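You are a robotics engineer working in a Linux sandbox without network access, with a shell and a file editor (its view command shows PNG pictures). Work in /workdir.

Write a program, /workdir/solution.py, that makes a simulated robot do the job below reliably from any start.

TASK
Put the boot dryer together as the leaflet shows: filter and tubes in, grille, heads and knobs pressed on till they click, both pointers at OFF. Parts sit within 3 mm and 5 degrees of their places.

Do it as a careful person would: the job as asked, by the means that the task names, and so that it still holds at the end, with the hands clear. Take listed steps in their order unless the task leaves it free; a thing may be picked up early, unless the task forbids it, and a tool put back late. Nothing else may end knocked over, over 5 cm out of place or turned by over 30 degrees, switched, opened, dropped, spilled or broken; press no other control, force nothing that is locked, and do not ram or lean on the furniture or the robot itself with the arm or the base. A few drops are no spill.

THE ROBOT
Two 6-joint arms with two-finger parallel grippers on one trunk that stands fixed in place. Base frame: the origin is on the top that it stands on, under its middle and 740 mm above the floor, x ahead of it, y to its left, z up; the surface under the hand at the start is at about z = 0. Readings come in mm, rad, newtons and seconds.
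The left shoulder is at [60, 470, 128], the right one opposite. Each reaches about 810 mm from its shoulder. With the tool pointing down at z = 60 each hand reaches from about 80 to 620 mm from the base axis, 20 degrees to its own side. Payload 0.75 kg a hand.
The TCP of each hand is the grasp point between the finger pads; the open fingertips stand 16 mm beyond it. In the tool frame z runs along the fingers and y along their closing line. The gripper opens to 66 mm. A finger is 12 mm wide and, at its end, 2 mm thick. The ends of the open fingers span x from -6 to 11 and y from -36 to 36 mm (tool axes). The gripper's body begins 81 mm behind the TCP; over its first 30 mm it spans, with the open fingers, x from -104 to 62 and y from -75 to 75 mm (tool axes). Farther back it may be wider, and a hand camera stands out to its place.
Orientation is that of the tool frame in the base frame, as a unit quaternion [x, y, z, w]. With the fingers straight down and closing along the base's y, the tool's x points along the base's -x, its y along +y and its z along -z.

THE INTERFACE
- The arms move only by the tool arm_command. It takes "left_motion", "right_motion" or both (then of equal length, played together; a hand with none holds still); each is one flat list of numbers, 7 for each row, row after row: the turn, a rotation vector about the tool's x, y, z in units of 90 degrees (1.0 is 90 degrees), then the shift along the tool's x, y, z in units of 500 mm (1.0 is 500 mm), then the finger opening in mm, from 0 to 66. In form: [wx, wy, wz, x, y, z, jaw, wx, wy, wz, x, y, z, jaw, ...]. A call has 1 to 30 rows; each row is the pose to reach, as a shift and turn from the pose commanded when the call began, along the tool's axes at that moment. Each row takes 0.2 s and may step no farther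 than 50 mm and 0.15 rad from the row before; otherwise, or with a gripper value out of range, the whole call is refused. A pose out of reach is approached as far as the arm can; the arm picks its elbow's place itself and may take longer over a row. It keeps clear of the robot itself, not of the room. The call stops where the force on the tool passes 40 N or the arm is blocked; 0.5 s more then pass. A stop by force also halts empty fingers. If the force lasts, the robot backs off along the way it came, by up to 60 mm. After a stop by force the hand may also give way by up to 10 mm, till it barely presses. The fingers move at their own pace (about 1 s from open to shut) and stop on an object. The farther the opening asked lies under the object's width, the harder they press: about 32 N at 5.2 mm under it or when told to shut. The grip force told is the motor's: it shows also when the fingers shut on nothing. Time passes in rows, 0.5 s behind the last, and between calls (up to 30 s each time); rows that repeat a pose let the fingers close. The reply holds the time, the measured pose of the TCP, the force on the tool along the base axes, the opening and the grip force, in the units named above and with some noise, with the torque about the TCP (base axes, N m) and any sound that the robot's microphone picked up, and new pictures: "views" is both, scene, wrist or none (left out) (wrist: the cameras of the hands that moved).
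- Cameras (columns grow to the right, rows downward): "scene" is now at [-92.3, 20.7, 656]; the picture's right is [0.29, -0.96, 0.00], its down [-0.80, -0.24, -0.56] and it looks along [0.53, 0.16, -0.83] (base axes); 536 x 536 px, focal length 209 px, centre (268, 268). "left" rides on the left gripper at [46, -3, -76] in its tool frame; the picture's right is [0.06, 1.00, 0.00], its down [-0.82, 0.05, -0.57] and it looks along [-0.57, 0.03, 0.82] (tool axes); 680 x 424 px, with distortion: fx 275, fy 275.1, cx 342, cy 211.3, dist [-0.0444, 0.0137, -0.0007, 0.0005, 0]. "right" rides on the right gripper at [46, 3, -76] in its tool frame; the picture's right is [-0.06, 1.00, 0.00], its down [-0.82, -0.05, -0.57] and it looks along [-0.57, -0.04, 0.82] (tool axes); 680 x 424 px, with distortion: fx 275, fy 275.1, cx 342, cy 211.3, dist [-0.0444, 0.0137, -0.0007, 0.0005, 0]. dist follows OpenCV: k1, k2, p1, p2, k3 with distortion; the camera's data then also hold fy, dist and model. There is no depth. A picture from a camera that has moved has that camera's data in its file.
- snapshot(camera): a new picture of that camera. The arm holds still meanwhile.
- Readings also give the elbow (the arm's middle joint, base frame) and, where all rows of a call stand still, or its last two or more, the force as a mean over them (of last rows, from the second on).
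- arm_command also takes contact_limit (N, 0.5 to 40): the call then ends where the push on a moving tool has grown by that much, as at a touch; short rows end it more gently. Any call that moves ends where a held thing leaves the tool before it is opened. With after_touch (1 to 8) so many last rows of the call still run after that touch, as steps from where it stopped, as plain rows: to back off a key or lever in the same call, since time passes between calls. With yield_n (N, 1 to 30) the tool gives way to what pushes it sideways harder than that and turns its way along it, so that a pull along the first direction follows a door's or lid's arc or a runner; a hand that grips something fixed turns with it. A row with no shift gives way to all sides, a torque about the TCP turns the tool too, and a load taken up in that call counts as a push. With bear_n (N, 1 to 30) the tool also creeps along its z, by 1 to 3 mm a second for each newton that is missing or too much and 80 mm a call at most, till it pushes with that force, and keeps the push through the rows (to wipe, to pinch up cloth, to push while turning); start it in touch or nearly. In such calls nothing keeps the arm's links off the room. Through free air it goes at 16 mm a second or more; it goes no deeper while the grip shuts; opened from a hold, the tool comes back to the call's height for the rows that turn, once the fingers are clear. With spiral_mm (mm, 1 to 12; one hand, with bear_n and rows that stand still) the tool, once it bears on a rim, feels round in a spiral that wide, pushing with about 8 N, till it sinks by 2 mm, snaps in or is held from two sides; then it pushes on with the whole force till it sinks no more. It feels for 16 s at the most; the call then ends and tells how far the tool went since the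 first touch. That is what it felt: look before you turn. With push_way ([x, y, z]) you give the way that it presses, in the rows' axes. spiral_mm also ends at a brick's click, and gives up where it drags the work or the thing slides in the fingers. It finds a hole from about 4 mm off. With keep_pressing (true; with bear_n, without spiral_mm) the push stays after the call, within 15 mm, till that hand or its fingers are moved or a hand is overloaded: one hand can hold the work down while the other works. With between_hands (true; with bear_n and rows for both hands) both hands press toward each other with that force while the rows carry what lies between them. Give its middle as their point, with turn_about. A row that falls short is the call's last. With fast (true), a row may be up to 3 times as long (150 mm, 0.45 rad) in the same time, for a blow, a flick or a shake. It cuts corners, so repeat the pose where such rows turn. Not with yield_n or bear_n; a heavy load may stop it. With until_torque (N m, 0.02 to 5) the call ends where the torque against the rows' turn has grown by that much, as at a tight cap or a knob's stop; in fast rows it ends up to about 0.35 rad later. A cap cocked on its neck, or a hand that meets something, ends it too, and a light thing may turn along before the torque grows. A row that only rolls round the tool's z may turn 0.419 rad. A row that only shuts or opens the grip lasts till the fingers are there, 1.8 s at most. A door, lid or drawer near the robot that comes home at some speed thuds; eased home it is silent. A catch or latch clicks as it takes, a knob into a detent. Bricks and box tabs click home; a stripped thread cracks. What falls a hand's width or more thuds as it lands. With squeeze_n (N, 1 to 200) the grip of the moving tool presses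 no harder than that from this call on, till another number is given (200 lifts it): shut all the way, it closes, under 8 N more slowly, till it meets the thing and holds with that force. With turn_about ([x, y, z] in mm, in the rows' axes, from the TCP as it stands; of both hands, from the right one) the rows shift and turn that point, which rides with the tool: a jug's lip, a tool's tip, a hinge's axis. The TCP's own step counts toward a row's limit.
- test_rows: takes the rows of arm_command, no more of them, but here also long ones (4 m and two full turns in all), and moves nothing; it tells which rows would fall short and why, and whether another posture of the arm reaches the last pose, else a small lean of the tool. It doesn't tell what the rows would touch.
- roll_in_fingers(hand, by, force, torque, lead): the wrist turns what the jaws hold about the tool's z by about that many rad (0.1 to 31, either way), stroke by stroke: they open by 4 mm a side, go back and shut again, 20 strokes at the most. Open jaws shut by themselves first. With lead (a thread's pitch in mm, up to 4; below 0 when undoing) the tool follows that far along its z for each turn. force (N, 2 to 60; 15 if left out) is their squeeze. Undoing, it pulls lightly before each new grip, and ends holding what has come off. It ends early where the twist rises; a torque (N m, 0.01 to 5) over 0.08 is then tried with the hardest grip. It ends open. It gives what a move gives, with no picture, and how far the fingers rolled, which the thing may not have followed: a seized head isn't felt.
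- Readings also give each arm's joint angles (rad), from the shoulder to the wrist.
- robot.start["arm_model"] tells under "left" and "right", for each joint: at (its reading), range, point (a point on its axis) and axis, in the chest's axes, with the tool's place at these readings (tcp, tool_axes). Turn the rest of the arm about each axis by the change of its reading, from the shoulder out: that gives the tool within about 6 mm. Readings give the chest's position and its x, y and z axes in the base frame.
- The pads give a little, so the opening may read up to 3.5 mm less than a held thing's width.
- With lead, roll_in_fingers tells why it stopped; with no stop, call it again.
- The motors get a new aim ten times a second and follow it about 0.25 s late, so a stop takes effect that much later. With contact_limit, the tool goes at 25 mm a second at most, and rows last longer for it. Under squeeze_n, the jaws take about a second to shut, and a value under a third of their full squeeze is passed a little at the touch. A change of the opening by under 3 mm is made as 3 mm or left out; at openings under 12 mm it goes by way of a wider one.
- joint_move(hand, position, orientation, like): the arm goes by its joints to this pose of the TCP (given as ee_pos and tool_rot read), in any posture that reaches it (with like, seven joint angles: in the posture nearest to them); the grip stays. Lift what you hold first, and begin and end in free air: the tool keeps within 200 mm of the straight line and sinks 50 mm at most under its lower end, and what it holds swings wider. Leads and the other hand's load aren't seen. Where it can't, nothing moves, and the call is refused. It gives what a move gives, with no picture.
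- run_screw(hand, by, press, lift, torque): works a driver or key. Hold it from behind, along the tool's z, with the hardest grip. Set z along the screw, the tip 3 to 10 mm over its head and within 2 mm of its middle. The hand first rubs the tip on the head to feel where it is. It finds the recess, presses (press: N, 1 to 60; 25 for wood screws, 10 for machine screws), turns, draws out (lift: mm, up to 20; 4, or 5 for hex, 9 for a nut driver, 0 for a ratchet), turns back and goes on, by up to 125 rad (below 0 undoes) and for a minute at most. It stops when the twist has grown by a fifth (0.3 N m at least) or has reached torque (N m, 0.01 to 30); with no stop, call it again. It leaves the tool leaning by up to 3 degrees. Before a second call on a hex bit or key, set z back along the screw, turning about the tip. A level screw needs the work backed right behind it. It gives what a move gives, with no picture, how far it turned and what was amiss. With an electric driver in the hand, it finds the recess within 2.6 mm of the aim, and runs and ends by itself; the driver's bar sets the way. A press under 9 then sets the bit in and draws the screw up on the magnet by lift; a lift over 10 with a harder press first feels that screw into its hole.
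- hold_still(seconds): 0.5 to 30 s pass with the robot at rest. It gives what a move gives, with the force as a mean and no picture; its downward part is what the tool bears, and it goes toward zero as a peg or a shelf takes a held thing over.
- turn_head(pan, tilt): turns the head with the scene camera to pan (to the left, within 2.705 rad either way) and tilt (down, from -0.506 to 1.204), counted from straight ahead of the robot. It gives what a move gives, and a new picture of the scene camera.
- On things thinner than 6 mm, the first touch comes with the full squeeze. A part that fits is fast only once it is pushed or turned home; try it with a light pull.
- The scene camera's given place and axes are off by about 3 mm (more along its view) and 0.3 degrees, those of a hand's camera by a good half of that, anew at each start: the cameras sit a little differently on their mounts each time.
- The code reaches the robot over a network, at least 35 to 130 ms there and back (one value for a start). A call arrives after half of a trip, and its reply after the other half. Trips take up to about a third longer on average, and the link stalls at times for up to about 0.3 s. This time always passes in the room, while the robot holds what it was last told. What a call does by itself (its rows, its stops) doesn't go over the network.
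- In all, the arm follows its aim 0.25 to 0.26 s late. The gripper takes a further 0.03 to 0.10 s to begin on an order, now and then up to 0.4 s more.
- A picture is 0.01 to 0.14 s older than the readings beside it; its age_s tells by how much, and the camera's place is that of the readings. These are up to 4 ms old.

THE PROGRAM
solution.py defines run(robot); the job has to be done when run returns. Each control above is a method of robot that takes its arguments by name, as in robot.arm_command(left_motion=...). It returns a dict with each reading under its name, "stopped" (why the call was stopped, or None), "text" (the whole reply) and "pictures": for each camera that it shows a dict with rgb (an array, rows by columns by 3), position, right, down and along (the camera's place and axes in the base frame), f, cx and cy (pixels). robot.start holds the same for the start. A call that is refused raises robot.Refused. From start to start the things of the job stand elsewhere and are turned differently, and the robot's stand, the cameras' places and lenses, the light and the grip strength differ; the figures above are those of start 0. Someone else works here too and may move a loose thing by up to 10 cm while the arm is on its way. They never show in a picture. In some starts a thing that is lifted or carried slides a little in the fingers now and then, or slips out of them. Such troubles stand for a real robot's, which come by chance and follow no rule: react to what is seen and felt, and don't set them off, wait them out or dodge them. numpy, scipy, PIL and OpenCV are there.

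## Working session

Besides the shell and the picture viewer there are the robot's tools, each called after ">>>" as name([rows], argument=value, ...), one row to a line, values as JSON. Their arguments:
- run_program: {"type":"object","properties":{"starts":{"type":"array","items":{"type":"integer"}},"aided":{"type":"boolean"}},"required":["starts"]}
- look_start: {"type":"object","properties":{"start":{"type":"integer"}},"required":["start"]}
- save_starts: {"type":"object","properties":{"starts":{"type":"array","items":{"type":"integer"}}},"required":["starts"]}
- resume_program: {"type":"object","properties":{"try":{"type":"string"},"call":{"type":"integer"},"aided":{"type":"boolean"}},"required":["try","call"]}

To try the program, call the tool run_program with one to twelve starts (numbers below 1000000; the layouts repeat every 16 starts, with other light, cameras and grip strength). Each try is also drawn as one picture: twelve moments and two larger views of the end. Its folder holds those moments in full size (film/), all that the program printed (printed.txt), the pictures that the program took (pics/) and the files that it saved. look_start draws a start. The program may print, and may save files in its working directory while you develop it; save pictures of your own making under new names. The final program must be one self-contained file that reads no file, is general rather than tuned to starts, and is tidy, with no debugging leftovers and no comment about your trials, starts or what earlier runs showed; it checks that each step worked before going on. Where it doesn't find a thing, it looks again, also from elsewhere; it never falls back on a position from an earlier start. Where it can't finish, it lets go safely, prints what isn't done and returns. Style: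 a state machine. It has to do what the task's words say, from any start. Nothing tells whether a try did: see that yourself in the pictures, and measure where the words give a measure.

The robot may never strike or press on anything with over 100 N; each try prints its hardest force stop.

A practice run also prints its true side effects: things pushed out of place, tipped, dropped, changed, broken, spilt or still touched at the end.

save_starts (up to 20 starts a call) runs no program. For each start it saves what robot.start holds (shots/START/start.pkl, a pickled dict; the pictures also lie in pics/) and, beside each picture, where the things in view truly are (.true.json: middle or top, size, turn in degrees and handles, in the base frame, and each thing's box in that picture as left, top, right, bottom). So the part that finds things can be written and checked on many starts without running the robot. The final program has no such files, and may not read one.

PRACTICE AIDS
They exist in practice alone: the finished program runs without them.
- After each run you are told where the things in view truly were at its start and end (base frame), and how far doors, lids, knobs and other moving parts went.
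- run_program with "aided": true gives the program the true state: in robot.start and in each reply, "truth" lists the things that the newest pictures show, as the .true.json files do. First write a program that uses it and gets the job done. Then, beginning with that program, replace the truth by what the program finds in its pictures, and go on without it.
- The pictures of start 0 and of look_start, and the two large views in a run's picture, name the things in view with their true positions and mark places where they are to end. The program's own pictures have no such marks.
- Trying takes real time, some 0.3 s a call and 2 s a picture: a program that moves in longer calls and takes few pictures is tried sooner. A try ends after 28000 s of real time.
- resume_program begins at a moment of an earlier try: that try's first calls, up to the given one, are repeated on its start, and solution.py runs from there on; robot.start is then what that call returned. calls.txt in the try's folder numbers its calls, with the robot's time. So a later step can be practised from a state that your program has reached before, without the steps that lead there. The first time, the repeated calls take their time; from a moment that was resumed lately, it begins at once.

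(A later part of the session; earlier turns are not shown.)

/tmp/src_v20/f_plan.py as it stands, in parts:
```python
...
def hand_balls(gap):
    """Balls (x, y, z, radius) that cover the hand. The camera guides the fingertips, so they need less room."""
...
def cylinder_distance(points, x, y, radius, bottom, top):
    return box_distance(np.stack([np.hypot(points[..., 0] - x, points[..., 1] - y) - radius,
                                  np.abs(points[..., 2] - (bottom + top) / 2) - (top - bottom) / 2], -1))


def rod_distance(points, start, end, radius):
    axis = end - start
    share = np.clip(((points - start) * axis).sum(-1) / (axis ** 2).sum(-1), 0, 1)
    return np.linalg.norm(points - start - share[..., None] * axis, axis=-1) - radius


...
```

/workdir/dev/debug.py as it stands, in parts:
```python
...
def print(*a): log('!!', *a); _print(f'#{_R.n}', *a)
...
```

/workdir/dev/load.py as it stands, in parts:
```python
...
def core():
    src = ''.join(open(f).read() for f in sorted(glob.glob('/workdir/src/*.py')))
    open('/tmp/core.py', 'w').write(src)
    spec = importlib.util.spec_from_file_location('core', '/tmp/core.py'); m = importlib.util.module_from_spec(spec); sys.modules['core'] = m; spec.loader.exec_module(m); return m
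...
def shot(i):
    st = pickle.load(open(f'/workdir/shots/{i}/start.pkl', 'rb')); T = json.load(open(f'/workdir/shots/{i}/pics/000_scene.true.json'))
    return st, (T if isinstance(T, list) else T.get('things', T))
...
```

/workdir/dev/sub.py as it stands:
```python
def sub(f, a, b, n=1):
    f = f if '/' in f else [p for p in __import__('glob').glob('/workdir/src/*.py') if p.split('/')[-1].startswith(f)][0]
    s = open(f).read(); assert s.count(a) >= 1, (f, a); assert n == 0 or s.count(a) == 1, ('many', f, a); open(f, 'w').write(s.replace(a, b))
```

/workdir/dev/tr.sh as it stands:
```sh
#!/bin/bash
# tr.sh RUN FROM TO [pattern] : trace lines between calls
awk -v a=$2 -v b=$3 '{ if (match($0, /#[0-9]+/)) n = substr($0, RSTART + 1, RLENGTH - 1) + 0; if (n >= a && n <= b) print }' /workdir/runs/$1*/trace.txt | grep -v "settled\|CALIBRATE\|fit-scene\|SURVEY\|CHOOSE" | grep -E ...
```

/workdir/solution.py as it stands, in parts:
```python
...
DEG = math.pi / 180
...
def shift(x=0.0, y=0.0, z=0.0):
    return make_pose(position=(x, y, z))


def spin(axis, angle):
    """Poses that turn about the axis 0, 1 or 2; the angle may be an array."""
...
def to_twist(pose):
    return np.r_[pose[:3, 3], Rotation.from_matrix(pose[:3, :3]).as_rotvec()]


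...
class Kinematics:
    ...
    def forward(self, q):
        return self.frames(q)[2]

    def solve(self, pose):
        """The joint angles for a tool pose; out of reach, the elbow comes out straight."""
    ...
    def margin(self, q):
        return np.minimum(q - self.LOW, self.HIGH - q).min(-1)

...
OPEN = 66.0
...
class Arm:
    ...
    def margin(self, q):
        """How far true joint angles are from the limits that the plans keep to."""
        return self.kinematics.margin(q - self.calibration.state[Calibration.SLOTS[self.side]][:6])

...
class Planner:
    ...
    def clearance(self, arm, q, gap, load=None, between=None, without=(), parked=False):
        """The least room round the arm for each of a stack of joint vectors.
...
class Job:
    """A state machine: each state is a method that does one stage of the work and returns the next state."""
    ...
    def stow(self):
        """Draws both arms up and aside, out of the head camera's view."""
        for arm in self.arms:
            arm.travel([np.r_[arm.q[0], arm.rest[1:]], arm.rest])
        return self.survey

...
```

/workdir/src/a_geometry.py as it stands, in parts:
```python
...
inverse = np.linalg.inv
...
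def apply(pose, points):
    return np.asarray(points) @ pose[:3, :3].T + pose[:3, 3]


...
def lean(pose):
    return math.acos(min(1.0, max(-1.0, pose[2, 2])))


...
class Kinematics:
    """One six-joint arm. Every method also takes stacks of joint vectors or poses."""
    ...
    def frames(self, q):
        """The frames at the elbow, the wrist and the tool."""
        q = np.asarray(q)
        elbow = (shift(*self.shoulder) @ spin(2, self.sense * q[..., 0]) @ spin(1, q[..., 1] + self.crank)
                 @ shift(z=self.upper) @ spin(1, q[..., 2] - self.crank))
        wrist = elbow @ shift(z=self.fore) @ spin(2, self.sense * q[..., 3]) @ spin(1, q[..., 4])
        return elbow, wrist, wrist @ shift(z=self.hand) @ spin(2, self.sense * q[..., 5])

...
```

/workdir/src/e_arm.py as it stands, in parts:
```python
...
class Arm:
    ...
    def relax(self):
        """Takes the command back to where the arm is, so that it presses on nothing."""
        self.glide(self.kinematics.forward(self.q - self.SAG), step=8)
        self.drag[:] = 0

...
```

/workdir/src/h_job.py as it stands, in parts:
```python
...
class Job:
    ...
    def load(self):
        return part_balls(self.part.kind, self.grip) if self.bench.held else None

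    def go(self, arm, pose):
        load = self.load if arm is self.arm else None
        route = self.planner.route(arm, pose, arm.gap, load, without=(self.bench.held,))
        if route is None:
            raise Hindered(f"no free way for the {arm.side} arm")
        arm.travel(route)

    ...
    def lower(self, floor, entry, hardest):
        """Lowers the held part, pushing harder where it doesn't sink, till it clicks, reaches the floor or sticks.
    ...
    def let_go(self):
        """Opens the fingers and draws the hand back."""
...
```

View /tmp/a.png

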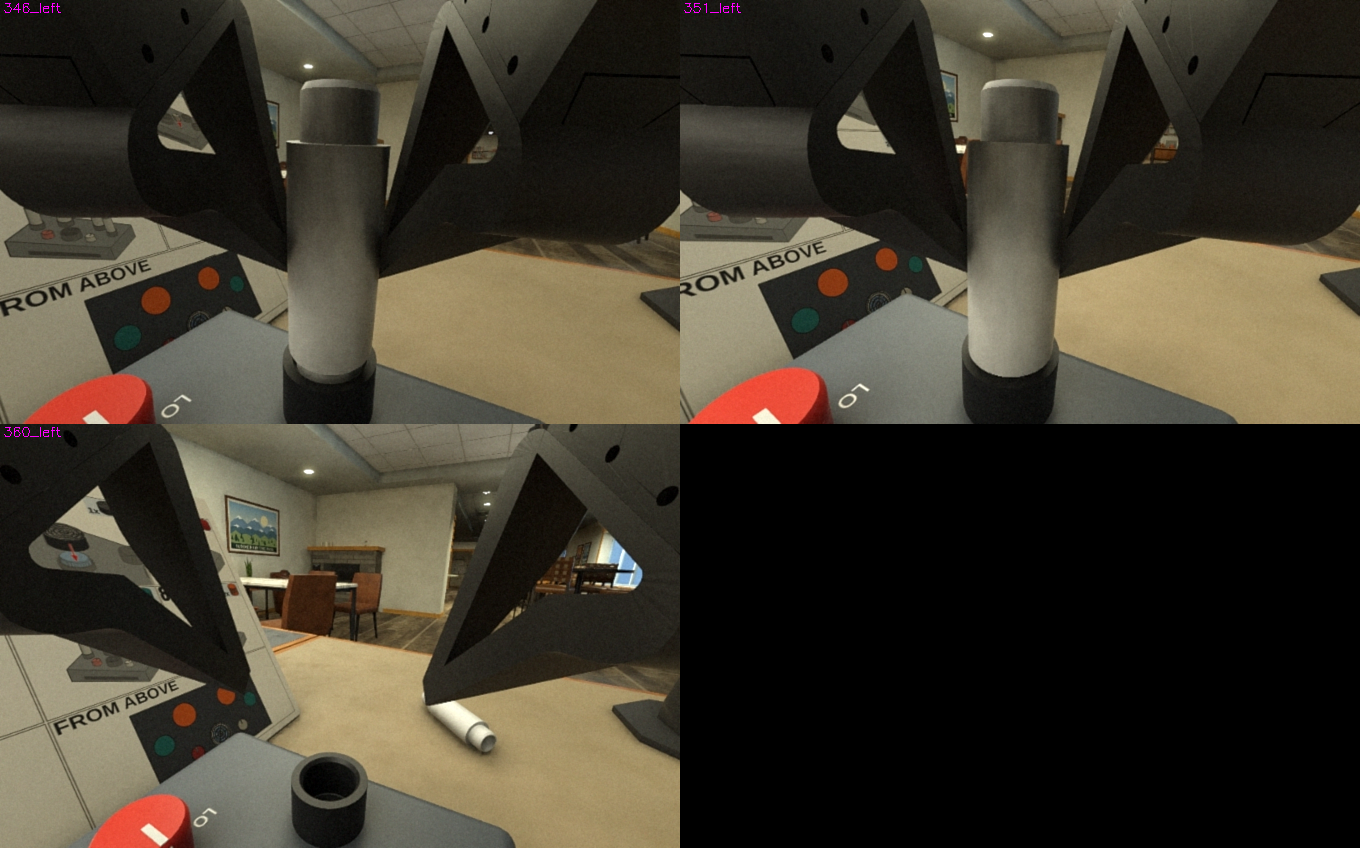

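```bash
cd /workdir; cat dev/rel_exp.py | head -80; cat > dev/rise.py <<'EOF'
import pickle, numpy as np, sys, glob, re
np.set_printoptions(precision=1, suppress=True, linewidth=200)
for d in sorted(sum([glob.glob(f'/workdir/runs/{a}*') for a in sys.argv[1:]], [])):
    log, fits = pickle.load(open(d + '/log.pkl', 'rb')); states = pickle.load(open(d + '/states.pkl', 'rb')); out = []
    for (n, name, _), (n2, name2, _) in zip(states, states[1:]):
        if name == 'stroke' and name2 == 'release':
            side = [k for k in log[n2][1] if 'motion' in k][0].split('_')[0]
            z = [log[k][2][side + '_ee_pos'] for k in (n2, n2 + 1, n2 + 2)]; gap = log[n2][2][side + '_finger_gap']
            out.append(f"{gap:.0f}:{z[1][2] - z[0][2]:.1f},{z[2][2] - z[1][2]:.1f}")
    print(d.split('/')[-1], ' '.join(out))
EOF
python3 dev/rise.py 027 030
```

```text
import numpy as np
from scipy.spatial.transform import Rotation
SIDE, WIDTH = 'left', 40
def run(robot):
    r = robot.start; rng = np.random.default_rng(SEED)
    R = Rotation.from_quat(r[SIDE + '_tool_rot']).as_matrix(); p0 = np.array(r[SIDE + '_ee_pos'])
    def go(d, jaw, n=1, **k):
        t = R.T @ np.array(d, float) / 500
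        return robot.arm_command(**{SIDE + '_motion': [float(v) for v in [0, 0, 0, *t, jaw] * n]}, **k)
    def T(r): return np.array([(*o['centre'], o['tilt']) for o in r['truth'] if 'dryer' in o['name'] or ('tube' in o['name'])])
    BODY
027_start48 31:-0.6,0.1 30:-0.1,-0.2 39:0.0,0.0 39:-0.2,-0.1 42:0.0,-0.7 42:0.0,0.1 54:-0.8,0.2 54:-0.7,0.0
027_start49 31:-0.3,0.3 30:-0.4,0.1 40:-0.5,0.2 40:-2.2,-0.5 41:-0.2,-0.3 42:-0.3,0.1 54:-0.2,0.0
027_start50 30:-0.5,0.1 30:0.4,-0.1 39:-1.1,-1.3 40:-0.9,1.2 41:-0.3,0.1 42:-0.3,-1.3 53:-0.4,-0.2
027_start51 30:-0.3,0.0 30:-0.6,-0.1 40:-0.6,0.1 39:0.1,0.0 42:-0.1,0.1 41:-1.0,0.4 54:-0.3,-0.2 53:-0.6,0.0
027_start52 31:-0.8,0.0 30:-0.5,-0.3 40:-0.1,0.0 39:-1.2,-0.1 42:0.0,0.1 42:0.1,-1.6 53:-0.9,0.3 54:-0.8,-1.0
027_start53 31:-0.5,0.2 30:-0.2,1.5 39:-0.1,0.2 39:0.1,1.0 41:-0.3,0.2 41:0.0,0.1 54:-0.5,0.1 54:-0.5,0.8
027_start54 30:-0.1,0.3 30:-0.8,0.3 39:-0.1,0.2 39:-0.3,-0.1 41:-0.2,0.3 42:-0.1,-0.6 52:-0.5,0.1 53:-0.2,1.5
027_start55 30:-0.8,-0.4 31:-0.8,0.0 40:-1.0,0.0 39:-0.4,-0.3 41:-0.1,-0.1 42:-0.4,-0.2 53:-0.2,0.3 54:-0.4,-0.1
030_start64 30:0.1,0.1 30:0.2,1.5 39:-0.2,0.1 39:1.5,0.1 42:0.0,0.2 41:-0.4,-1.2 53:-0.2,0.1 54:-0.4,-0.8
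030_start65 31:-0.6,-0.1 30:-0.5,0.0 40:-0.4,0.2 40:0.0,0.1 42:-0.1,-0.1 42:0.1,0.1 53:0.1,0.1 54:-1.1,0.0
030_start66 30:-0.4,0.1 30:-0.4,1.3 39:-1.1,-0.3 39:0.2,0.1 41:0.5,0.0 42:-0.1,0.2 54:-0.2,-1.5 53:-0.1,0.0
030_start67 31:-0.4,0.1 30:-0.8,0.2 40:-0.8,0.2 39:0.8,-0.3 41:0.1,0.2 41:-0.3,0.1 53:0.0,0.2 53:0.8,-0.2
030_start68 31:-1.1,0.3 30:0.0,-0.1 39:1.5,0.2 39:2.6,0.2 41:0.1,0.1 42:0.2,0.0 53:-0.1,0.0 53:-0.3,0.1
030_start69 31:-0.3,0.2 30:2.5,1.7
030_start70 30:-0.3,0.2 30:-0.3,0.0 39:-0.2,-0.3 40:-0.2,1.0 41:-0.2,-1.0 42:0.1,0.3 53:0.0,0.2 53:0.0,-0.1
030_start71 30:-0.6,-0.2 31:-0.2,0.4 40:-0.3,-0.4 39:-0.2,0.1 41:-0.1,0.1 42:-0.3,-0.6 54:-0.3,0.1 54:-0.2,-0.1
030_start73 30:-0.2,0.2 30:-0.4,0.0 39:0.0,0.3 40:-0.3,0.7 42:-0.2,0.2 41:0.1,-0.3 53:0.5,-0.5 54:0.0,0.0
030_start74 30:-0.2,0.4 30:-0.1,0.0 39:-0.3,0.1 39:1.7,0.0 42:-0.2,0.1 41:-1.2,0.6 54:0.0,0.5 54:-0.1,0.0
030_start75 31:0.5,-0.1 30:0.8,0.1 39:0.1,0.1 39:1.3,0.0 41:-0.4,0.1 42:0.1,0.1 53:0.0,0.1 54:-0.3,0.0
030_start76 30:-0.2,0.1 30:-0.2,0.1 39:-0.3,-0.1 40:0.0,-0.1 42:-0.4,0.0 42:-0.3,0.3 54:0.5,0.0 54:0.0,0.1
```

```bash
cd /workdir; cat > /tmp/p.py <<'EOF'
import sys; sys.path.insert(0, '/workdir/dev')
from sub import sub
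sub('h', '''        arm = self.arm
        arm.relax()
        self.part.pose, self.bench.held = arm.pose @ self.grip, None
''', '''        arm = self.arm
        self.part.pose, self.bench.held = arm.pose @ self.grip, None
''')
sub('h', '''        """Slides the fingers lightly down a tube or its head. That stands the tube flat, so it won't rock when let go."""
''', '''        """Slides the fingers lightly down a tube or its head and opens them while they still bear down.

        That leaves the tube standing flat, so that it neither rocks nor drops in its collar.
        """
''')
sub('h', '''            self.grip = inverse(arm.pose) @ part.pose
        return self.release

    def release(self):
        self.let_go()
''', '''            self.grip = inverse(arm.pose) @ part.pose
        self.let_go()
        return self.verify

    def release(self):
        """Takes the push off the part and lets go of it."""
        self.arm.relax()
        self.let_go()
''')
sub('h', '''        self.lower(-3.5, np.inf, 5)
        self.let_go()
        part.pose''', '''        self.lower(-3.5, np.inf, 5)
        arm.relax()
        self.let_go()
        part.pose''')
sub('h', '''                self.lower(-3.5, np.inf, 5)
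            self.let_go()
''', '''                self.lower(-3.5, np.inf, 5)
                self.arm.relax()
            self.let_go()
''')
EOF
python3 /tmp/p.py; W=170 dev/tr.sh 030_start65 362 392 "^#|!!|RESULT|arm_command"; echo; grep -E "APPROACH|PUT_ASIDE|TAMP|TWIST|!!" runs/030_start74/trace.txt | sed 's/ t=[0-9.]* cpu=[0-9]*//; s/  */ /g' | cut -c1-130
```

```text
#370 STROKE
#374 RELEASE
#378 VERIFY
 RESULT boot tube@[255.6 -13.1 148.5] lean 0 yaw -39.6 rel [-0.4 -0.2 0.1] survey turn 96.0 
!! survey: no free way for the left arm
#379 RECOVER
#384 APPROACH right glove head@[ -55.1 -143.2 23. ] lean 0 yaw 0.0 tilt 10 aside=False
#389 TAKE

#20 APPROACH left air filter@[ 43.8 190.2 11. ] lean 0 yaw 0.0 tilt 10 aside=False
#48 TAMP
#66 APPROACH left filter grille@[196. 82.6 13.5] lean 0 yaw 0.0 tilt 10 aside=False
#102 APPROACH left heat knob@[183.4 -48.8 10.2] lean 0 yaw 0.0 tilt 10 aside=False
#106 APPROACH left heat knob@[185.8 -50. 10.3] lean 0 yaw -51.5 tilt 10 aside=False
#143 APPROACH right timer knob@[ 277.7 -165.8 10.2] lean 0 yaw 0.0 tilt 10 aside=False
#146 APPROACH right timer knob@[ 279.3 -161.2 10.2] lean 0 yaw -28.6 tilt 10 aside=False
#189 APPROACH left glove tube@[208.2 263.8 55. ] lean 0 yaw 0.0 tilt 10 aside=False
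#234 APPROACH left glove tube@[337.8 414.9 55. ] lean 0 yaw 0.0 tilt 30 aside=False
#288 APPROACH left boot tube@[437.9 309.2 82.5] lean 0 yaw 0.0 tilt 10 aside=False
#326 APPROACH left boot tube@[294. 491.9 82.5] lean 0 yaw 0.0 tilt 20 aside=False
#395 APPROACH right glove head@[116.4 -26.8 23. ] lean 0 yaw 0.0 tilt 20 aside=False
#450 APPROACH right glove head@[ 243.2 -276.2 23. ] lean 0 yaw 0.0 tilt 10 aside=True
#462 PUT_ASIDE
#475 APPROACH left glove head@[ 250. -270. 23.] lean 0 yaw 0.0 tilt 65 aside=False
#485 APPROACH right glove head@[ 252.2 -267.5 22.8] lean 1 yaw 0.0 tilt 10 aside=True
#496 PUT_ASIDE
#508 APPROACH left glove head@[ 250. -270. 23.] lean 0 yaw 0.0 tilt 65 aside=False
#513 APPROACH right glove head@[ 249.4 -270.1 23.1] lean 180 yaw 0.0 tilt 130 aside=True
#520 APPROACH right glove head@[ 250.8 -267.8 23.1] lean 1 yaw 0.0 tilt 10 aside=True
#531 PUT_ASIDE
#543 APPROACH left glove head@[ 250. -270. 23.] lean 0 yaw 0.0 tilt 65 aside=False
#548 APPROACH right glove head@[ 249.8 -266.8 23.1] lean 180 yaw -0.0 tilt 130 aside=True
#555 APPROACH right glove head@[ 251.1 -264.6 23. ] lean 0 yaw -0.0 tilt 10 aside=True
#566 PUT_ASIDE
#579 APPROACH left glove head@[ 250. -270. 23.] lean 0 yaw 0.0 tilt 65 aside=False
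#584 APPROACH right glove head@[ 248.2 -267.9 23.3] lean 180 yaw -0.0 tilt 130 aside=True
#591 APPROACH right glove head@[ 249.7 -267.6 23.2] lean 0 yaw -0.0 tilt 10 aside=True
#603 PUT_ASIDE
#615 APPROACH left glove head@[ 250. -270. 23.] lean 0 yaw 0.0 tilt 65 aside=False
#620 APPROACH right glove head@[ 247.8 -268.4 23.2] lean 180 yaw -0.0 tilt 130 aside=True
#635 PUT_ASIDE
#649 APPROACH right glove head@[ 250. -270. 21.] lean 90 yaw 0.0 tilt 90 aside=False
#652 APPROACH right glove head@[ 249.8 -275.7 21.1] lean 90 yaw -179.9 tilt 90 aside=False
#701 APPROACH left boot head@[105.9 104.2 25. ] lean 0 yaw 0.0 tilt 10 aside=False
#750 APPROACH left boot head@[214.4 355.4 25. ] lean 0 yaw 0.0 tilt 37 aside=False
!! The boot dryer is put together.
```

```bash
cd /workdir; W=170 dev/tr.sh 030_start74 474 486; W=170 dev/tr.sh 030_start74 507 521; python3 dev/over.py 030_start74:477 030_start74:511 2>&1 | tail -2; cat dev/over.py
```

```text
#475 APPROACH left glove head@[ 250. -270. 23.] lean 0 yaw 0.0 tilt 65 aside=False
 #479 fit glove head: m=0.96 n=138 s=0.56 d=[-2.7 -0.6 0.8] [-0.1 0.6 -0.1]
#480 INSPECT
 #485 fit glove head: m=0.93 n=136 s=0.46 d=[ 4.5 -2.7 1.2] [-0.1 -0.2 -0.1]
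#485 APPROACH right glove head@[ 252.2 -267.5 22.8] lean 1 yaw 0.0 tilt 10 aside=True
#508 APPROACH left glove head@[ 250. -270. 23.] lean 0 yaw 0.0 tilt 65 aside=False
 #512 fit glove head: m=0.96 n=138 s=0.55 d=[-1.4 -0.2 0.2] [ 0. 0.7 -0. ]
#513 APPROACH right glove head@[ 249.4 -270.1 23.1] lean 180 yaw 0.0 tilt 130 aside=True
 #519 fit glove head: m=0.96 n=139 s=0.54 d=[ 1.7 -2.8 -0.3] [ 0. -0.1 -0. ]
#520 APPROACH right glove head@[ 250.8 -267.8 23.1] lean 1 yaw 0.0 tilt 10 aside=True
           ~~~^^^
ValueError: invalid literal for int() with base 10: '030_start74:511'
import sys; sys.path.insert(0,'/workdir/dev')
from showtest import *
# over.py RUN:call [x0,y0,x1,y1] : whole picture with all the fits of that call drawn
name, n = sys.argv[1].split(':'); R = Run(name); n = int(n)
box = [int(v) for v in sys.argv[2].split(',')] if len(sys.argv) > 2 else None
img = np.ascontiguousarray(R.picture(n)[1]['rgb'][..., ::-1]); s = 2 if not box else max(2, int(1100 / (box[2] - box[0])))
img = cv2.resize(img, None, fx=s, fy=s, interpolation=cv2.INTER_CUBIC)
last = {f[1]: f for f in R.fits if f[0] == n}
K = dict(KINDS); K['dryer base'] = m.HOUSING; K['leaflet'] = m.LEAFLET
for f in last.values():
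    v = R.view(m, n, f[4]); v.blockers = [m.Thing(K[a], p) for a, p in f[5]]
    P = f[2] @ m.from_twist(f[6]['twist']) if f[6] else f[2]
    for p in m.Outline(v, m.Thing(K[f[1]], P), P).pixels: cv2.circle(img, tuple(((p + .5) * s - .5).round().astype(int)), 1, (0, 255, 0), -1)
    if f[1] == 'dryer base':
        for x, y, r, a, b in m.HOUSING.SHAFTS:
            for z in (a, b):
                for p in v.project(m.apply(P, m.circle(x, y, r, z, 12)[:, :3])): cv2.circle(img, tuple(((p + .5) * s - .5).round().astype(int)), 1, (255, 0, 255), -1)
if box: img = img[box[1] * s:box[3] * s, box[0] * s:box[2] * s]
cv2.imwrite('/tmp/a.png', img)
```

```bash
cd /workdir; python3 dev/over.py 030_start74:512 240,60,460,260; cat dev/fliptest.py
```

```text
import sys; sys.path.insert(0,'/workdir/dev')
from load import *
from bench import KINDS, m
import collections
V = collections.defaultdict(list)
for name in ('017_start0', '017_start9'):
    r = Run(name)
    for n, kind, label, end, el, pose, vp, ok in pickle.load(open(r.dir + '/shots.pkl', 'rb')):
        if ok: print(kind, label, end, round(el), round(m.right_way_round(r.view(m, n, vp), m.Thing(KINDS[kind], pose))), end=' | ')
print()
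for d in sorted(sum([glob.glob(f'/workdir/runs/{a}*') for a in sys.argv[1:]], [])):
    r = Run(os.path.basename(d)); S = pickle.load(open(d + '/states.pkl', 'rb'))
    for n, kind, pose, cov, vp, bl, f in r.fits:
        state = [x[1] for x in S if x[0] < n][-1]
        if state == 'approach' and f and f['matched'] > 0.5 and kind != 'dryer base':
            v = r.view(m, n, vp); v.blockers = [m.Thing(KINDS[k], p) for k, p in bl]; P = pose @ m.from_twist(f['twist'])
            x = m.right_way_round(v, m.Thing(KINDS[kind], P)); V[kind, m.lean(P) > 0.7].append(round(x))
            if x < -5: print(os.path.basename(d), n, kind, round(m.lean(P) / m.DEG), round(x))
for k in sorted(V): print(k, len(V[k]), np.percentile(V[k], [0, 10, 50, 100]))
```

View /tmp/a.png

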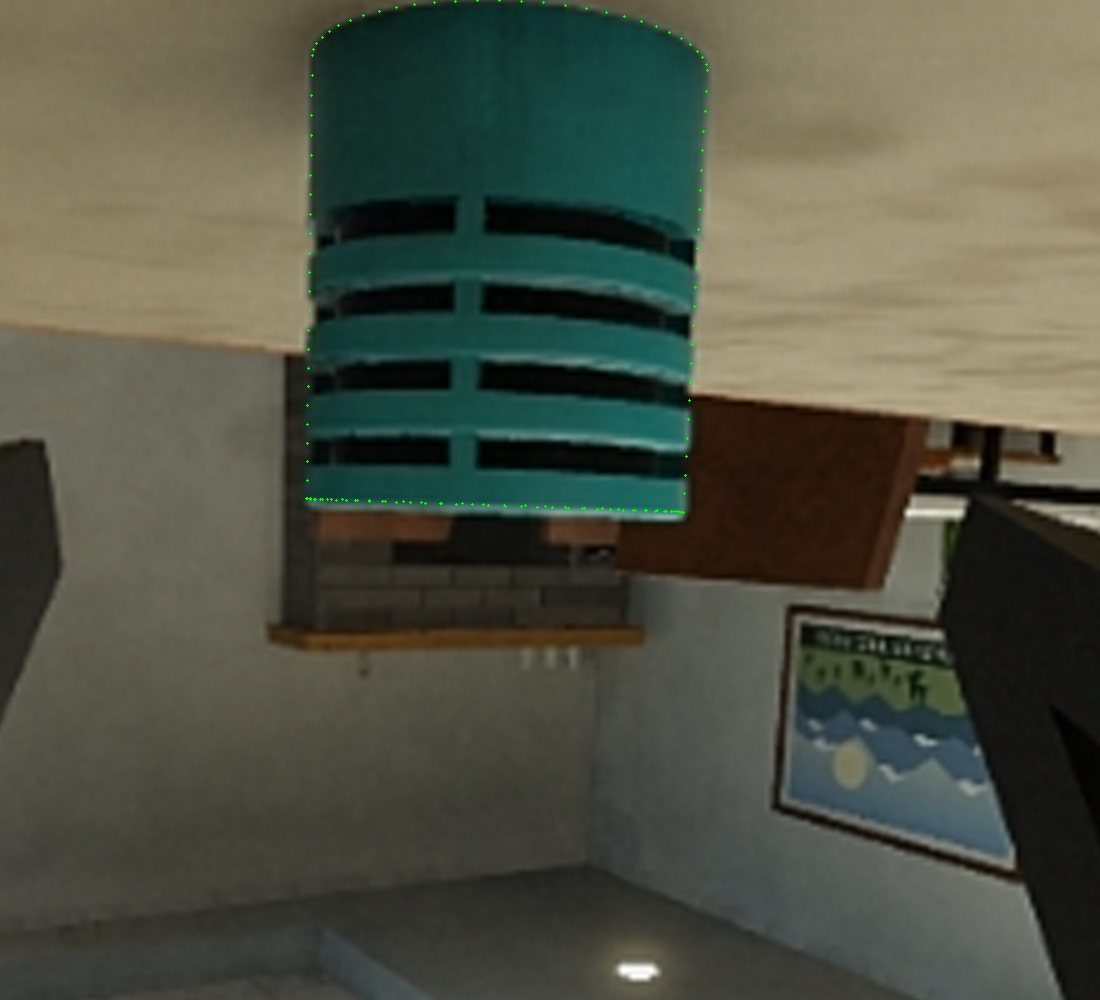

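```bash
cd /workdir; cat dev/e_keepout.py; cat dev/keepout.py | head -40; cat dev/plantest.py
```

```text
def run(robot):
    import pickle
    job = Job(robot); job.stow()
    arm = job.arms[0]; K = arm.kinematics
    def quat(p): return [float(v) for v in Rotation.from_matrix(p[:3,:3]).as_quat()]
    A = K.solve(shift(300, 250, 300) @ spin(1, math.pi))
    arm.travel([A]); arm.travel([arm.rest]); r0 = arm.reading.copy()
    arm.travel([A]); print('at A', to_twist(inverse(arm.command) @ arm.reading))
    p = arm.reading.copy(); q = arm.q
    r = robot.joint_move(hand='left', position=[float(v) for v in p[:3,3]], orientation=quat(p), like=[float(v) for v in np.insert(q, 2, 0)])
    print(r['text']); arm.read(r); print('after joint_move', to_twist(inverse(p) @ arm.reading))
    arm.command = p
    arm.play([p] * 3); print('still', to_twist(inverse(p) @ arm.reading))
    arm.travel([A]); arm.travel([arm.rest]); print('rest error', to_twist(inverse(r0) @ arm.reading))
    rng = np.random.default_rng(0); out = []
    for arm in job.arms:
        K = arm.kinematics; s = 1 if arm.side == 'left' else -1
        arm.travel([K.solve(shift(250, s * 200, 330) @ spin(1, math.pi))])
        n = 0
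        while n < 450:
            P = shift(rng.uniform(-120, 260), s * rng.uniform(-150, 330), rng.uniform(5, 330)) @ spin(2, rng.uniform(-3.14, 3.14)) @ spin(1, math.pi - rng.uniform(-40, 90) * DEG)
            q = K.solve(P)
            if K.margin(q) < 0 or np.abs(K.forward(q) - P).max() > 0.1: continue
            job.planner.things[:] = []
            c = job.planner.clearance(arm, q[None], OPEN, parked=True)[0]
            if not -12 < c < 45: continue
            q0 = K.solve(arm.command); path = K.forward(np.linspace(q0, q, 9))
            if job.planner.clearance(arm, K.solve(path[1:-1]), OPEN, parked=True).min() < c: continue
            rows = []
            for pose in path[1:]:
                t = to_twist(inverse(arm.command) @ pose); rows += [*(t[3:] / (math.pi / 2)), *(t[:3] / 500), 66]
            try: text = robot.test_rows(**{arm.side + '_motion': [float(v) for v in rows]})['text']
            except robot.Refused as e: text = 'REF ' + str(e)
            if n < 4: print(round(c), text[:500])
            out.append((arm.side, q, c, text)); n += 1
        arm.travel([arm.rest])
    pickle.dump(out, open('keepout.pkl', 'wb'))
import sys; sys.path.insert(0,'/workdir/dev')
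from load import *
m = core(); st, _ = shot(0)
D = pickle.load(open('/workdir/runs/016_start0/keepout.pkl', 'rb'))
K = {s: m.Kinematics(st['arm_model'][s], np.round(st['chest position'])) for s in ('left', 'right')}
import collections, re
print(collections.Counter(re.sub(r'[-\d.]+', 'N', t.split('(')[1].split(';')[0]) if '(' in t else t[:30] for _, _, _, t in D))
rows = []
for s, q, c, t in D:
    if 'every row' in t: bad = 0
    elif "robot's body" in t: bad = 1
    else: continue
    elbow, wrist, tool = K[s].frames(q); B = m.hand_balls(66); P = m.apply(tool, B[:, :3])
    d = m.rod_distance(P, *m.POST) - B[:, 3]; f = m.cylinder_distance(P, *m.POST_FOOT) - B[:, 3]
    fore = (m.rod_distance(np.linspace(elbow[:3, 3], wrist[:3, 3], 8), *m.POST) - 42).min()
    short = float(re.search(r'short by ([\d.]+)', t).group(1)) if bad else 0
    rows.append((bad, c, d.min(), d.argmin(), f.min(), fore, short, *P[d.argmin()], *tool[:3, 3]))
R = np.array(rows)
for lo in range(-12, 70, 4):
    k = (R[:, 2] >= lo) & (R[:, 2] < lo + 4); print(lo, k.sum(), R[k, 0].sum())
print(R[(R[:, 0] == 1) & (R[:, 2] > 5)][np.argsort(-R[(R[:, 0] == 1) & (R[:, 2] > 5)][:, 2])][:40].round())
print()
for dl in (0, 8, 12, 16, 20):
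    cl = np.minimum(R[:, 1], np.minimum(R[:, 2], R[:, 5]) - dl); near = R[:, 2] < 100
    print(dl, 'bad accepted', ((cl > 5) & (R[:, 0] == 1) & near).sum(), 'good refused', ((cl <= 5) & (R[:, 0] == 0) & near & (R[:,1] > 5)).sum(), 'of', ((R[:, 0] == 0) & near & (R[:,1] > 5)).sum())
from bench import *
from core import *
import time
from multiprocessing import Pool
def world(i):
    st,T=shot(i); cal=Calibration()
    class Rb: start=st
    arms=[Arm(Rb,s,cal) for s in ('left','right')]
    for a in arms: a.q=a.rest.copy()
    seen={}
    for j in SHOTS:
        if j%16==i%16:
            for f in glob.glob(f'/workdir/shots/{j}/pics/*.true.json'):
                J=json.load(open(f))
                for o in (J if isinstance(J,list) else J.get('things',J)):
                    if o['name'] in KINDS and abs(o['centre'][1])<560 and o['centre'][0]<800 and not(o['name']=='leaflet' and np.linalg.norm(np.array(o['centre'][:2])-T[0]['centre'][:2])>330): seen[o['name'],round(o['centre'][0]/8),round(o['centre'][1]/8)]=o
    W=[]
    for t in things(seen.values()):
        if any(w.kind is t.kind and np.linalg.norm(w.pose[:3,3]-t.pose[:3,3])<20 for w in W): continue
        W.append(t)
    for t in W:
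        if t.o['tilt']>45: t.pose=shift(*t.o["centre"][:2],t.kind.radius)@spin(2,(t.o["yaw"]+FLIP*180)*DEG)@spin(1,math.pi/2)@inverse(t.kind.middle)
        if getattr(t.kind,'pointer',0): t.aimed=True
    d=[t for t in W if t.kind is HOUSING][0]
    if not any(t.kind is LEAFLET for t in W): W.append(Thing(LEAFLET,d.pose@shift(y=125)))
    return arms,W,d
FLIP=int(os.environ.get('FLIP',0))
def stroke(P,g,p,turn):
    ways=np.arange(0,30,2); poses=np.array([moved(p.pose@turn@g.tool,-w*UP) for w in ways]); r=P.clearance(g.arm,g.arm.kinematics.solve(poses),2*p.kind.radius,between=p)
    return '(z%.0f s%d m%.2f)'%(g.tool[2,3],ways[np.cumprod(r>3)>0].max(initial=-1),g.arm.margin(g.arm.kinematics.solve(poses[11])))
def one(i):
    arms,W,d=world(i); P=Planner(arms,W); done=[]; line='%2d n=%d'%(i,len(W)); t0=time.time()
    S=[(FILTER,[(0,-38,66)]),(GRILLE,[(0,-38,66)]),(HEAT_KNOB,[(-68,-48,66)]),(TIMER_KNOB,[(68,-48,66)]),(GLOVE_TUBE,[(-124,3,66),(124,3,66)]),(BOOT_TUBE,[(-60,43,66),(60,43,66)]),(GLOVE_HEAD,[(-124,3,160.4),(124,3,160.4)]),(BOOT_HEAD,[(-60,43,215.2),(60,43,215.2)])]
    for k,seats in S:
        for it in range(6):
            if not seats: break
            O=[(P.grasp(p,d.pose@shift(*s)),p,s) for p in W if p.kind is k and p not in done for s in seats]
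            if not O: line+=' absent'; break
            G=[o for o in O if o[0]]
            if G:
                g,p,s=min(G,key=lambda o:o[0].cost); turn=P.arrival(g.arm,p,d.pose@shift(*s),g.tool); p.pose=d.pose@shift(*s); done.append(p); seats.remove(s)
                line+=' %s%d/%.0f'%(g.arm.side[0],round(180-lean(g.tool)/DEG),g.cost)+(stroke(P,g,p,turn) if k.bore else '')+('t%.0f'%(heading(turn)/DEG) if p.aimed and abs(heading(turn))>.01 else '')
            else:
                for _,p,s in O:
                    r=P.relay(p,d.pose@shift(*s))
                    if r: p.pose=r[1]; line+=' [relay %s %s%d %s%s]'%(k.name,r[0].arm.side[0],round(180-lean(r[0].tool)/DEG),r[1][:2,3].round(),'L'*int(lean(r[1])>1)); break
                else:
                    line+=' [NONE %s]'%k.name; break
    return line+' t=%.0f'%(time.time()-t0)
if __name__=='__main__':
    with Pool(2) as p:
        for l in p.imap(one,[int(a) for a in sys.argv[1:]] or range(16)): print(l,flush=True)
```

```bash
cd /workdir; cat > dev/e_keepout2.py <<'EOF'

def run(robot):
    import pickle
    job = Job(robot); job.stow(); rng = np.random.default_rng(1); out = []
    arm = job.arms[1]; K = arm.kinematics; n = 0
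    while n < 700:
        r, b = rng.uniform(95, 300), rng.uniform(-0.5, 1.9)
        P = shift(60 + r * math.cos(b), -470 + r * math.sin(b), rng.choice([rng.uniform(15, 110), rng.uniform(15, 300)])) @ spin(2, rng.uniform(-3.14, 3.14)) @ spin(1, math.pi - rng.uniform(-40, 60) * DEG)
        q = K.solve(P)
        if K.margin(q) < 0 or np.abs(K.forward(q) - P).max() > 0.1: continue
        c = job.planner.clearance(arm, q[None], OPEN, parked=True)[0]
        if not -15 < c < 70: continue
        via = q.copy(); via[1:5] = arm.rest[1:5]
        path = K.forward(np.vstack([np.linspace(arm.rest, via, 4)[1:], np.linspace(via, q, 5)[1:]]))
        rows = []
        for pose in path:
            t = to_twist(inverse(arm.command) @ pose); rows += [*(t[3:] / (math.pi / 2)), *(t[:3] / 500), 66]
        try: text = robot.test_rows(right_motion=[float(v) for v in rows])['text']
        except robot.Refused as e: text = 'REF ' + str(e)
        if n < 3: print(round(c), text[:300])
        out.append((arm.side, q, c, text)); n += 1
    pickle.dump(out, open('keepout.pkl', 'wb'))
EOF
cat src/*.py dev/e_keepout2.py > solution.py; python3 -c "import solution"
```

```text
(no output)
```

>>> run_program(starts=[0], aided=true)

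```text
start 0: the program ran to its end; ended at 119 s after 702 calls; force stops 0; side effects: none; picture: runs/031_start0/film.png
truly, at the start (base frame, mm): dryer base middle [438.0, 13.0, 44.0], turned -92.0 degrees; air filter middle [209.0, 228.0, 11.0], turned 125.0 degrees; boot tube middle [352.0, 393.0, 83.0], turned 51.0 degrees; boot tube middle [412.0, 269.0, 83.0], turned 98.0 degrees; glove tube middle [326.0, 319.0, 55.0], turned -92.0 degrees; glove tube middle [293.0, 238.0, 55.0], turned -90.0 degrees; filter grille middle [257.0, -7.0, 14.0], turned -120.0 degrees; heat knob middle [304.0, -85.0, 11.0], turned 12.0 degrees; timer knob middle [272.0, -186.0, 11.0], turned -135.0 degrees; boot head middle [211.0, 138.0, 25.0], turned -123.0 degrees; boot head middle [271.0, 396.0, 25.0], turned 120.0 degrees; glove head middle [86.0, -184.0, 23.0], turned 52.0 degrees; glove head middle [125.0, -52.0, 23.0], turned 101.0 degrees; leaflet middle [655.0, 50.0, 133.0], turned -92.0 degrees
truly, at the end (base frame, mm): dryer base middle [438.0, 13.0, 44.0], turned -92.0 degrees; air filter middle [209.0, 228.0, 11.0], turned 125.0 degrees; boot tube middle [352.0, 393.0, 83.0], turned 51.0 degrees; boot tube middle [412.0, 269.0, 83.0], turned 98.0 degrees; glove tube middle [326.0, 319.0, 55.0], turned -92.0 degrees; glove tube middle [293.0, 238.0, 55.0], turned -90.0 degrees; filter grille middle [257.0, -7.0, 14.0], turned -120.0 degrees; heat knob middle [304.0, -85.0, 11.0], turned 12.0 degrees; timer knob middle [272.0, -186.0, 11.0], turned -135.0 degrees; boot head middle [211.0, 138.0, 25.0], turned -123.0 degrees; boot head middle [271.0, 396.0, 25.0], turned 120.0 degrees; glove head middle [86.0, -184.0, 23.0], turned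 52.0 degrees; glove head middle [125.0, -52.0, 23.0], turned 101.0 degrees
14 every row is in reach
5 every row is in reach
45 every row is in reach
```

```bash
cd /workdir; cat > dev/keepout2.py <<'EOF'
import sys; sys.path.insert(0,'/workdir/dev')
from load import *
import collections, re
m = core(); st, _ = shot(0)
D = pickle.load(open('/workdir/runs/031_start0/keepout.pkl', 'rb'))
K = m.Kinematics(st['arm_model']['right'], np.round(st['chest position']))
print(collections.Counter(re.sub(r'[-\d.]+', 'N', t.split('(')[1].split(';')[0]) if '(' in t else t[:30] for _, _, _, t in D))
rows = []
B = m.hand_balls(66)
for s, q, c, t in D:
    if 'every row' in t: bad = 0
    elif "robot's body" in t or 'itself' in t: bad = 1
    else: continue
    elbow, wrist, tool = K.frames(q); P = m.apply(tool, B[:, :3]); sh = K.shoulder
    parts = [m.cylinder_distance(P, *sh[:2], 112, -10, 14), m.rod_distance(P, sh, elbow[:3, 3], 45), m.cylinder_distance(P, *sh[:2], 78, -10, 90), P[:, 2]]
    d = [(x - B[:, 3]) for x in parts]
    short = float(re.findall(r'short by ([\d.]+)', t)[-1]) if bad else 0
    rows.append((bad, c, *[x.min() for x in d], d[1].argmin(), d[2].argmin(), short, np.hypot(*(tool[:2, 3] - sh[:2])), tool[2, 3], 180 - m.lean(tool) / m.DEG, q[5] / m.DEG, q[2] / m.DEG))
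R = np.array(rows); np.set_printoptions(precision=0, suppress=True)
for lo in range(-15, 70, 5):
    k = (R[:, 1] >= lo) & (R[:, 1] < lo + 5); print(lo, k.sum(), R[k, 0].sum())
X = R[(R[:, 0] == 1) & (R[:, 1] > 3)]; print(X[np.argsort(-X[:, 1])][:30])
EOF
python3 dev/keepout2.py
```

```text
Counter({'every row is in reach': 512, "row N: the arm would meet the robot's body": 111, 'row N: joint N at its end ': 77})
-15 13 13.0
-10 16 14.0
-5 15 14.0
0 41 23.0
5 62 17.0
10 44 10.0
15 51 8.0
20 46 7.0
25 49 4.0
30 25 1.0
35 43 0.0
40 43 0.0
45 34 0.0
50 38 0.0
55 35 0.0
60 43 0.0
65 25 0.0
[[   1.   34.   34.   61.   34.   47.   35.   17.    6.  148.   59.   35.   20.  141.]
 [   1.   28.   68.   36.   28.   82.    9.    5.    5.  145.   94.    7.  -55.  147.]
 [   1.   28.   44.   43.   28.   56.   20.   16.    5.  149.   71.   22.  148.  145.]
 [   1.   27.   60.   39.   27.   74.   39.    5.    8.  146.   87.   18.  -44.  146.]
 [   1.   26.   59.   35.   26.   72.   18.   16.    4.  156.   84.    8.   83.  149.]
 [   1.   23.   42.   36.   23.   34.   35.   19.    5.  178.   48.   18.   94.  154.]
 [   1.   23.   41.   38.   23.   55.   43.    1.   24.  106.   68.   20.   -0.  149.]
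 [   1.   22.   26.   35.   22.   37.   24.    8.   16.  145.   51.   20. -150.  148.]
 [   1.   22.   32.   66.   23.   22.   30.   35.   10.  207.   37.   51.  150.  156.]
 [   1.   22.   47.   22.   22.   59.   24.    6.   10.  152.   71.    1. -125.  151.]
 [   1.   22.   52.   36.   22.   64.    8.    7.   10.  157.   79.   25. -126.  149.]
 [   1.   21.   29.   21.   32.   42.   43.   17.    7.  122.   54.    2.    0.  157.]
 [   1.   20.   20.   49.   31.   30.   35.   17.   10.  134.   43.   19.   14.  149.]
 [   1.   20.   36.   47.   20.   49.   24.    8.   13.  155.   64.   51. -157.  144.]
 [   1.   19.   65.   62.   19.   79.    1.    1.   16.  108.   91.   35.   -2.  141.]
 [   1.   18.   68.   38.   18.   82.   42.    0.   14.  126.   97.   29. -155.  143.]
 [   1.   18.   44.   49.   18.   58.   35.   11.   33.  129.   70.   35.   19.  143.]
 [   1.   16.   32.   60.   26.   16.   30.   18.    4.  186.   29.   30.   49.  153.]
 [   1.   16.   18.   69.   16.   32.   36.   11.   26.  116.   44.   40.    7.  143.]
 [   1.   15.   22.   37.   15.   34.   39.    9.    5.  152.   47.   22.  -37.  149.]
 [   1.   14.   75.   32.   14.   89.   18.   15.    6.  126.  103.   59.  160.  143.]
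 [   1.   13.   67.   19.   13.   81.   35.   13.    7.  126.   93.    6.   49.  150.]
 [   1.   13.   68.   20.   13.   82.    8.    7.   14.  138.   97.   45. -146.  149.]
 [   1.   13.   42.   16.   13.   56.   24.    6.   13.  145.   69.    3. -117.  153.]
 [   1.   13.   29.   14.   13.   33.   20.   18.    8.  160.   45.   10.  109.  156.]
 [   1.   12.   12.   19.   18.   14.   35.   35.   24.  149.   26.    1.   37.  156.]
 [   1.   12.   36.   48.   12.   27.   25.   20.    4.  186.   39.   39.   44.  156.]
 [   1.   12.   50.   16.   12.   64.   20.   16.   16.  143.   76.    8.  104.  153.]
 [   1.   12.   71.   34.   12.   85.   17.   11.    7.  124.   98.   28.   29.  145.]
 [   1.   11.   11.   43.   24.   25.   42.    6.   24.  139.   40.   40. -162.  144.]]
```

```bash
cd /workdir; cat >> dev/keepout2.py <<'EOF'
print('----')
import itertools
S = [(0 if 'every row' in t else 1, K.frames(q), c) for s, q, c, t in D if 'every row' in t or "robot's body" in t]
P = np.array([m.apply(f[2], B[:, :3]) for _, f, _ in S]); E = np.array([f[0][:3, 3] for _, f, _ in S]); bad = np.array([s[0] for s in S]); C = np.array([s[2] for s in S]); sh = K.shoulder
rod = (m.rod_distance(P, sh, E[:, None], 0) - B[:, 3]).min(1); res = []
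for r2, h2, r3, r1, h1 in itertools.product((78, 88, 95, 102, 110), (60, 90, 110, 130, 160), (45, 55, 62), (112, 125), (14, 25, 35)):
    cl = np.min([C, rod - r3, (m.cylinder_distance(P, *sh[:2], r2, -10, h2) - B[:, 3]).min(1), (m.cylinder_distance(P, *sh[:2], r1, -10, h1) - B[:, 3]).min(1)], 0)
    a, b = ((cl > 5) & (bad == 1)).sum(), ((cl <= 5) & (bad == 0) & (C > 5)).sum(); res.append((4 * a + b, a, b, r2, h2, r3, r1, h1))
for r in sorted(res)[:8]: print(*r)
EOF
python3 dev/keepout2.py | sed -n '/----/,$p'
```

```text
----
45 0 45 110 90 45 112 14
45 0 45 110 90 45 112 25
45 0 45 110 90 45 112 35
46 0 46 110 90 45 125 14
46 0 46 110 90 45 125 25
46 0 46 110 90 45 125 35
52 0 52 110 90 55 112 14
52 0 52 110 90 55 112 25
```

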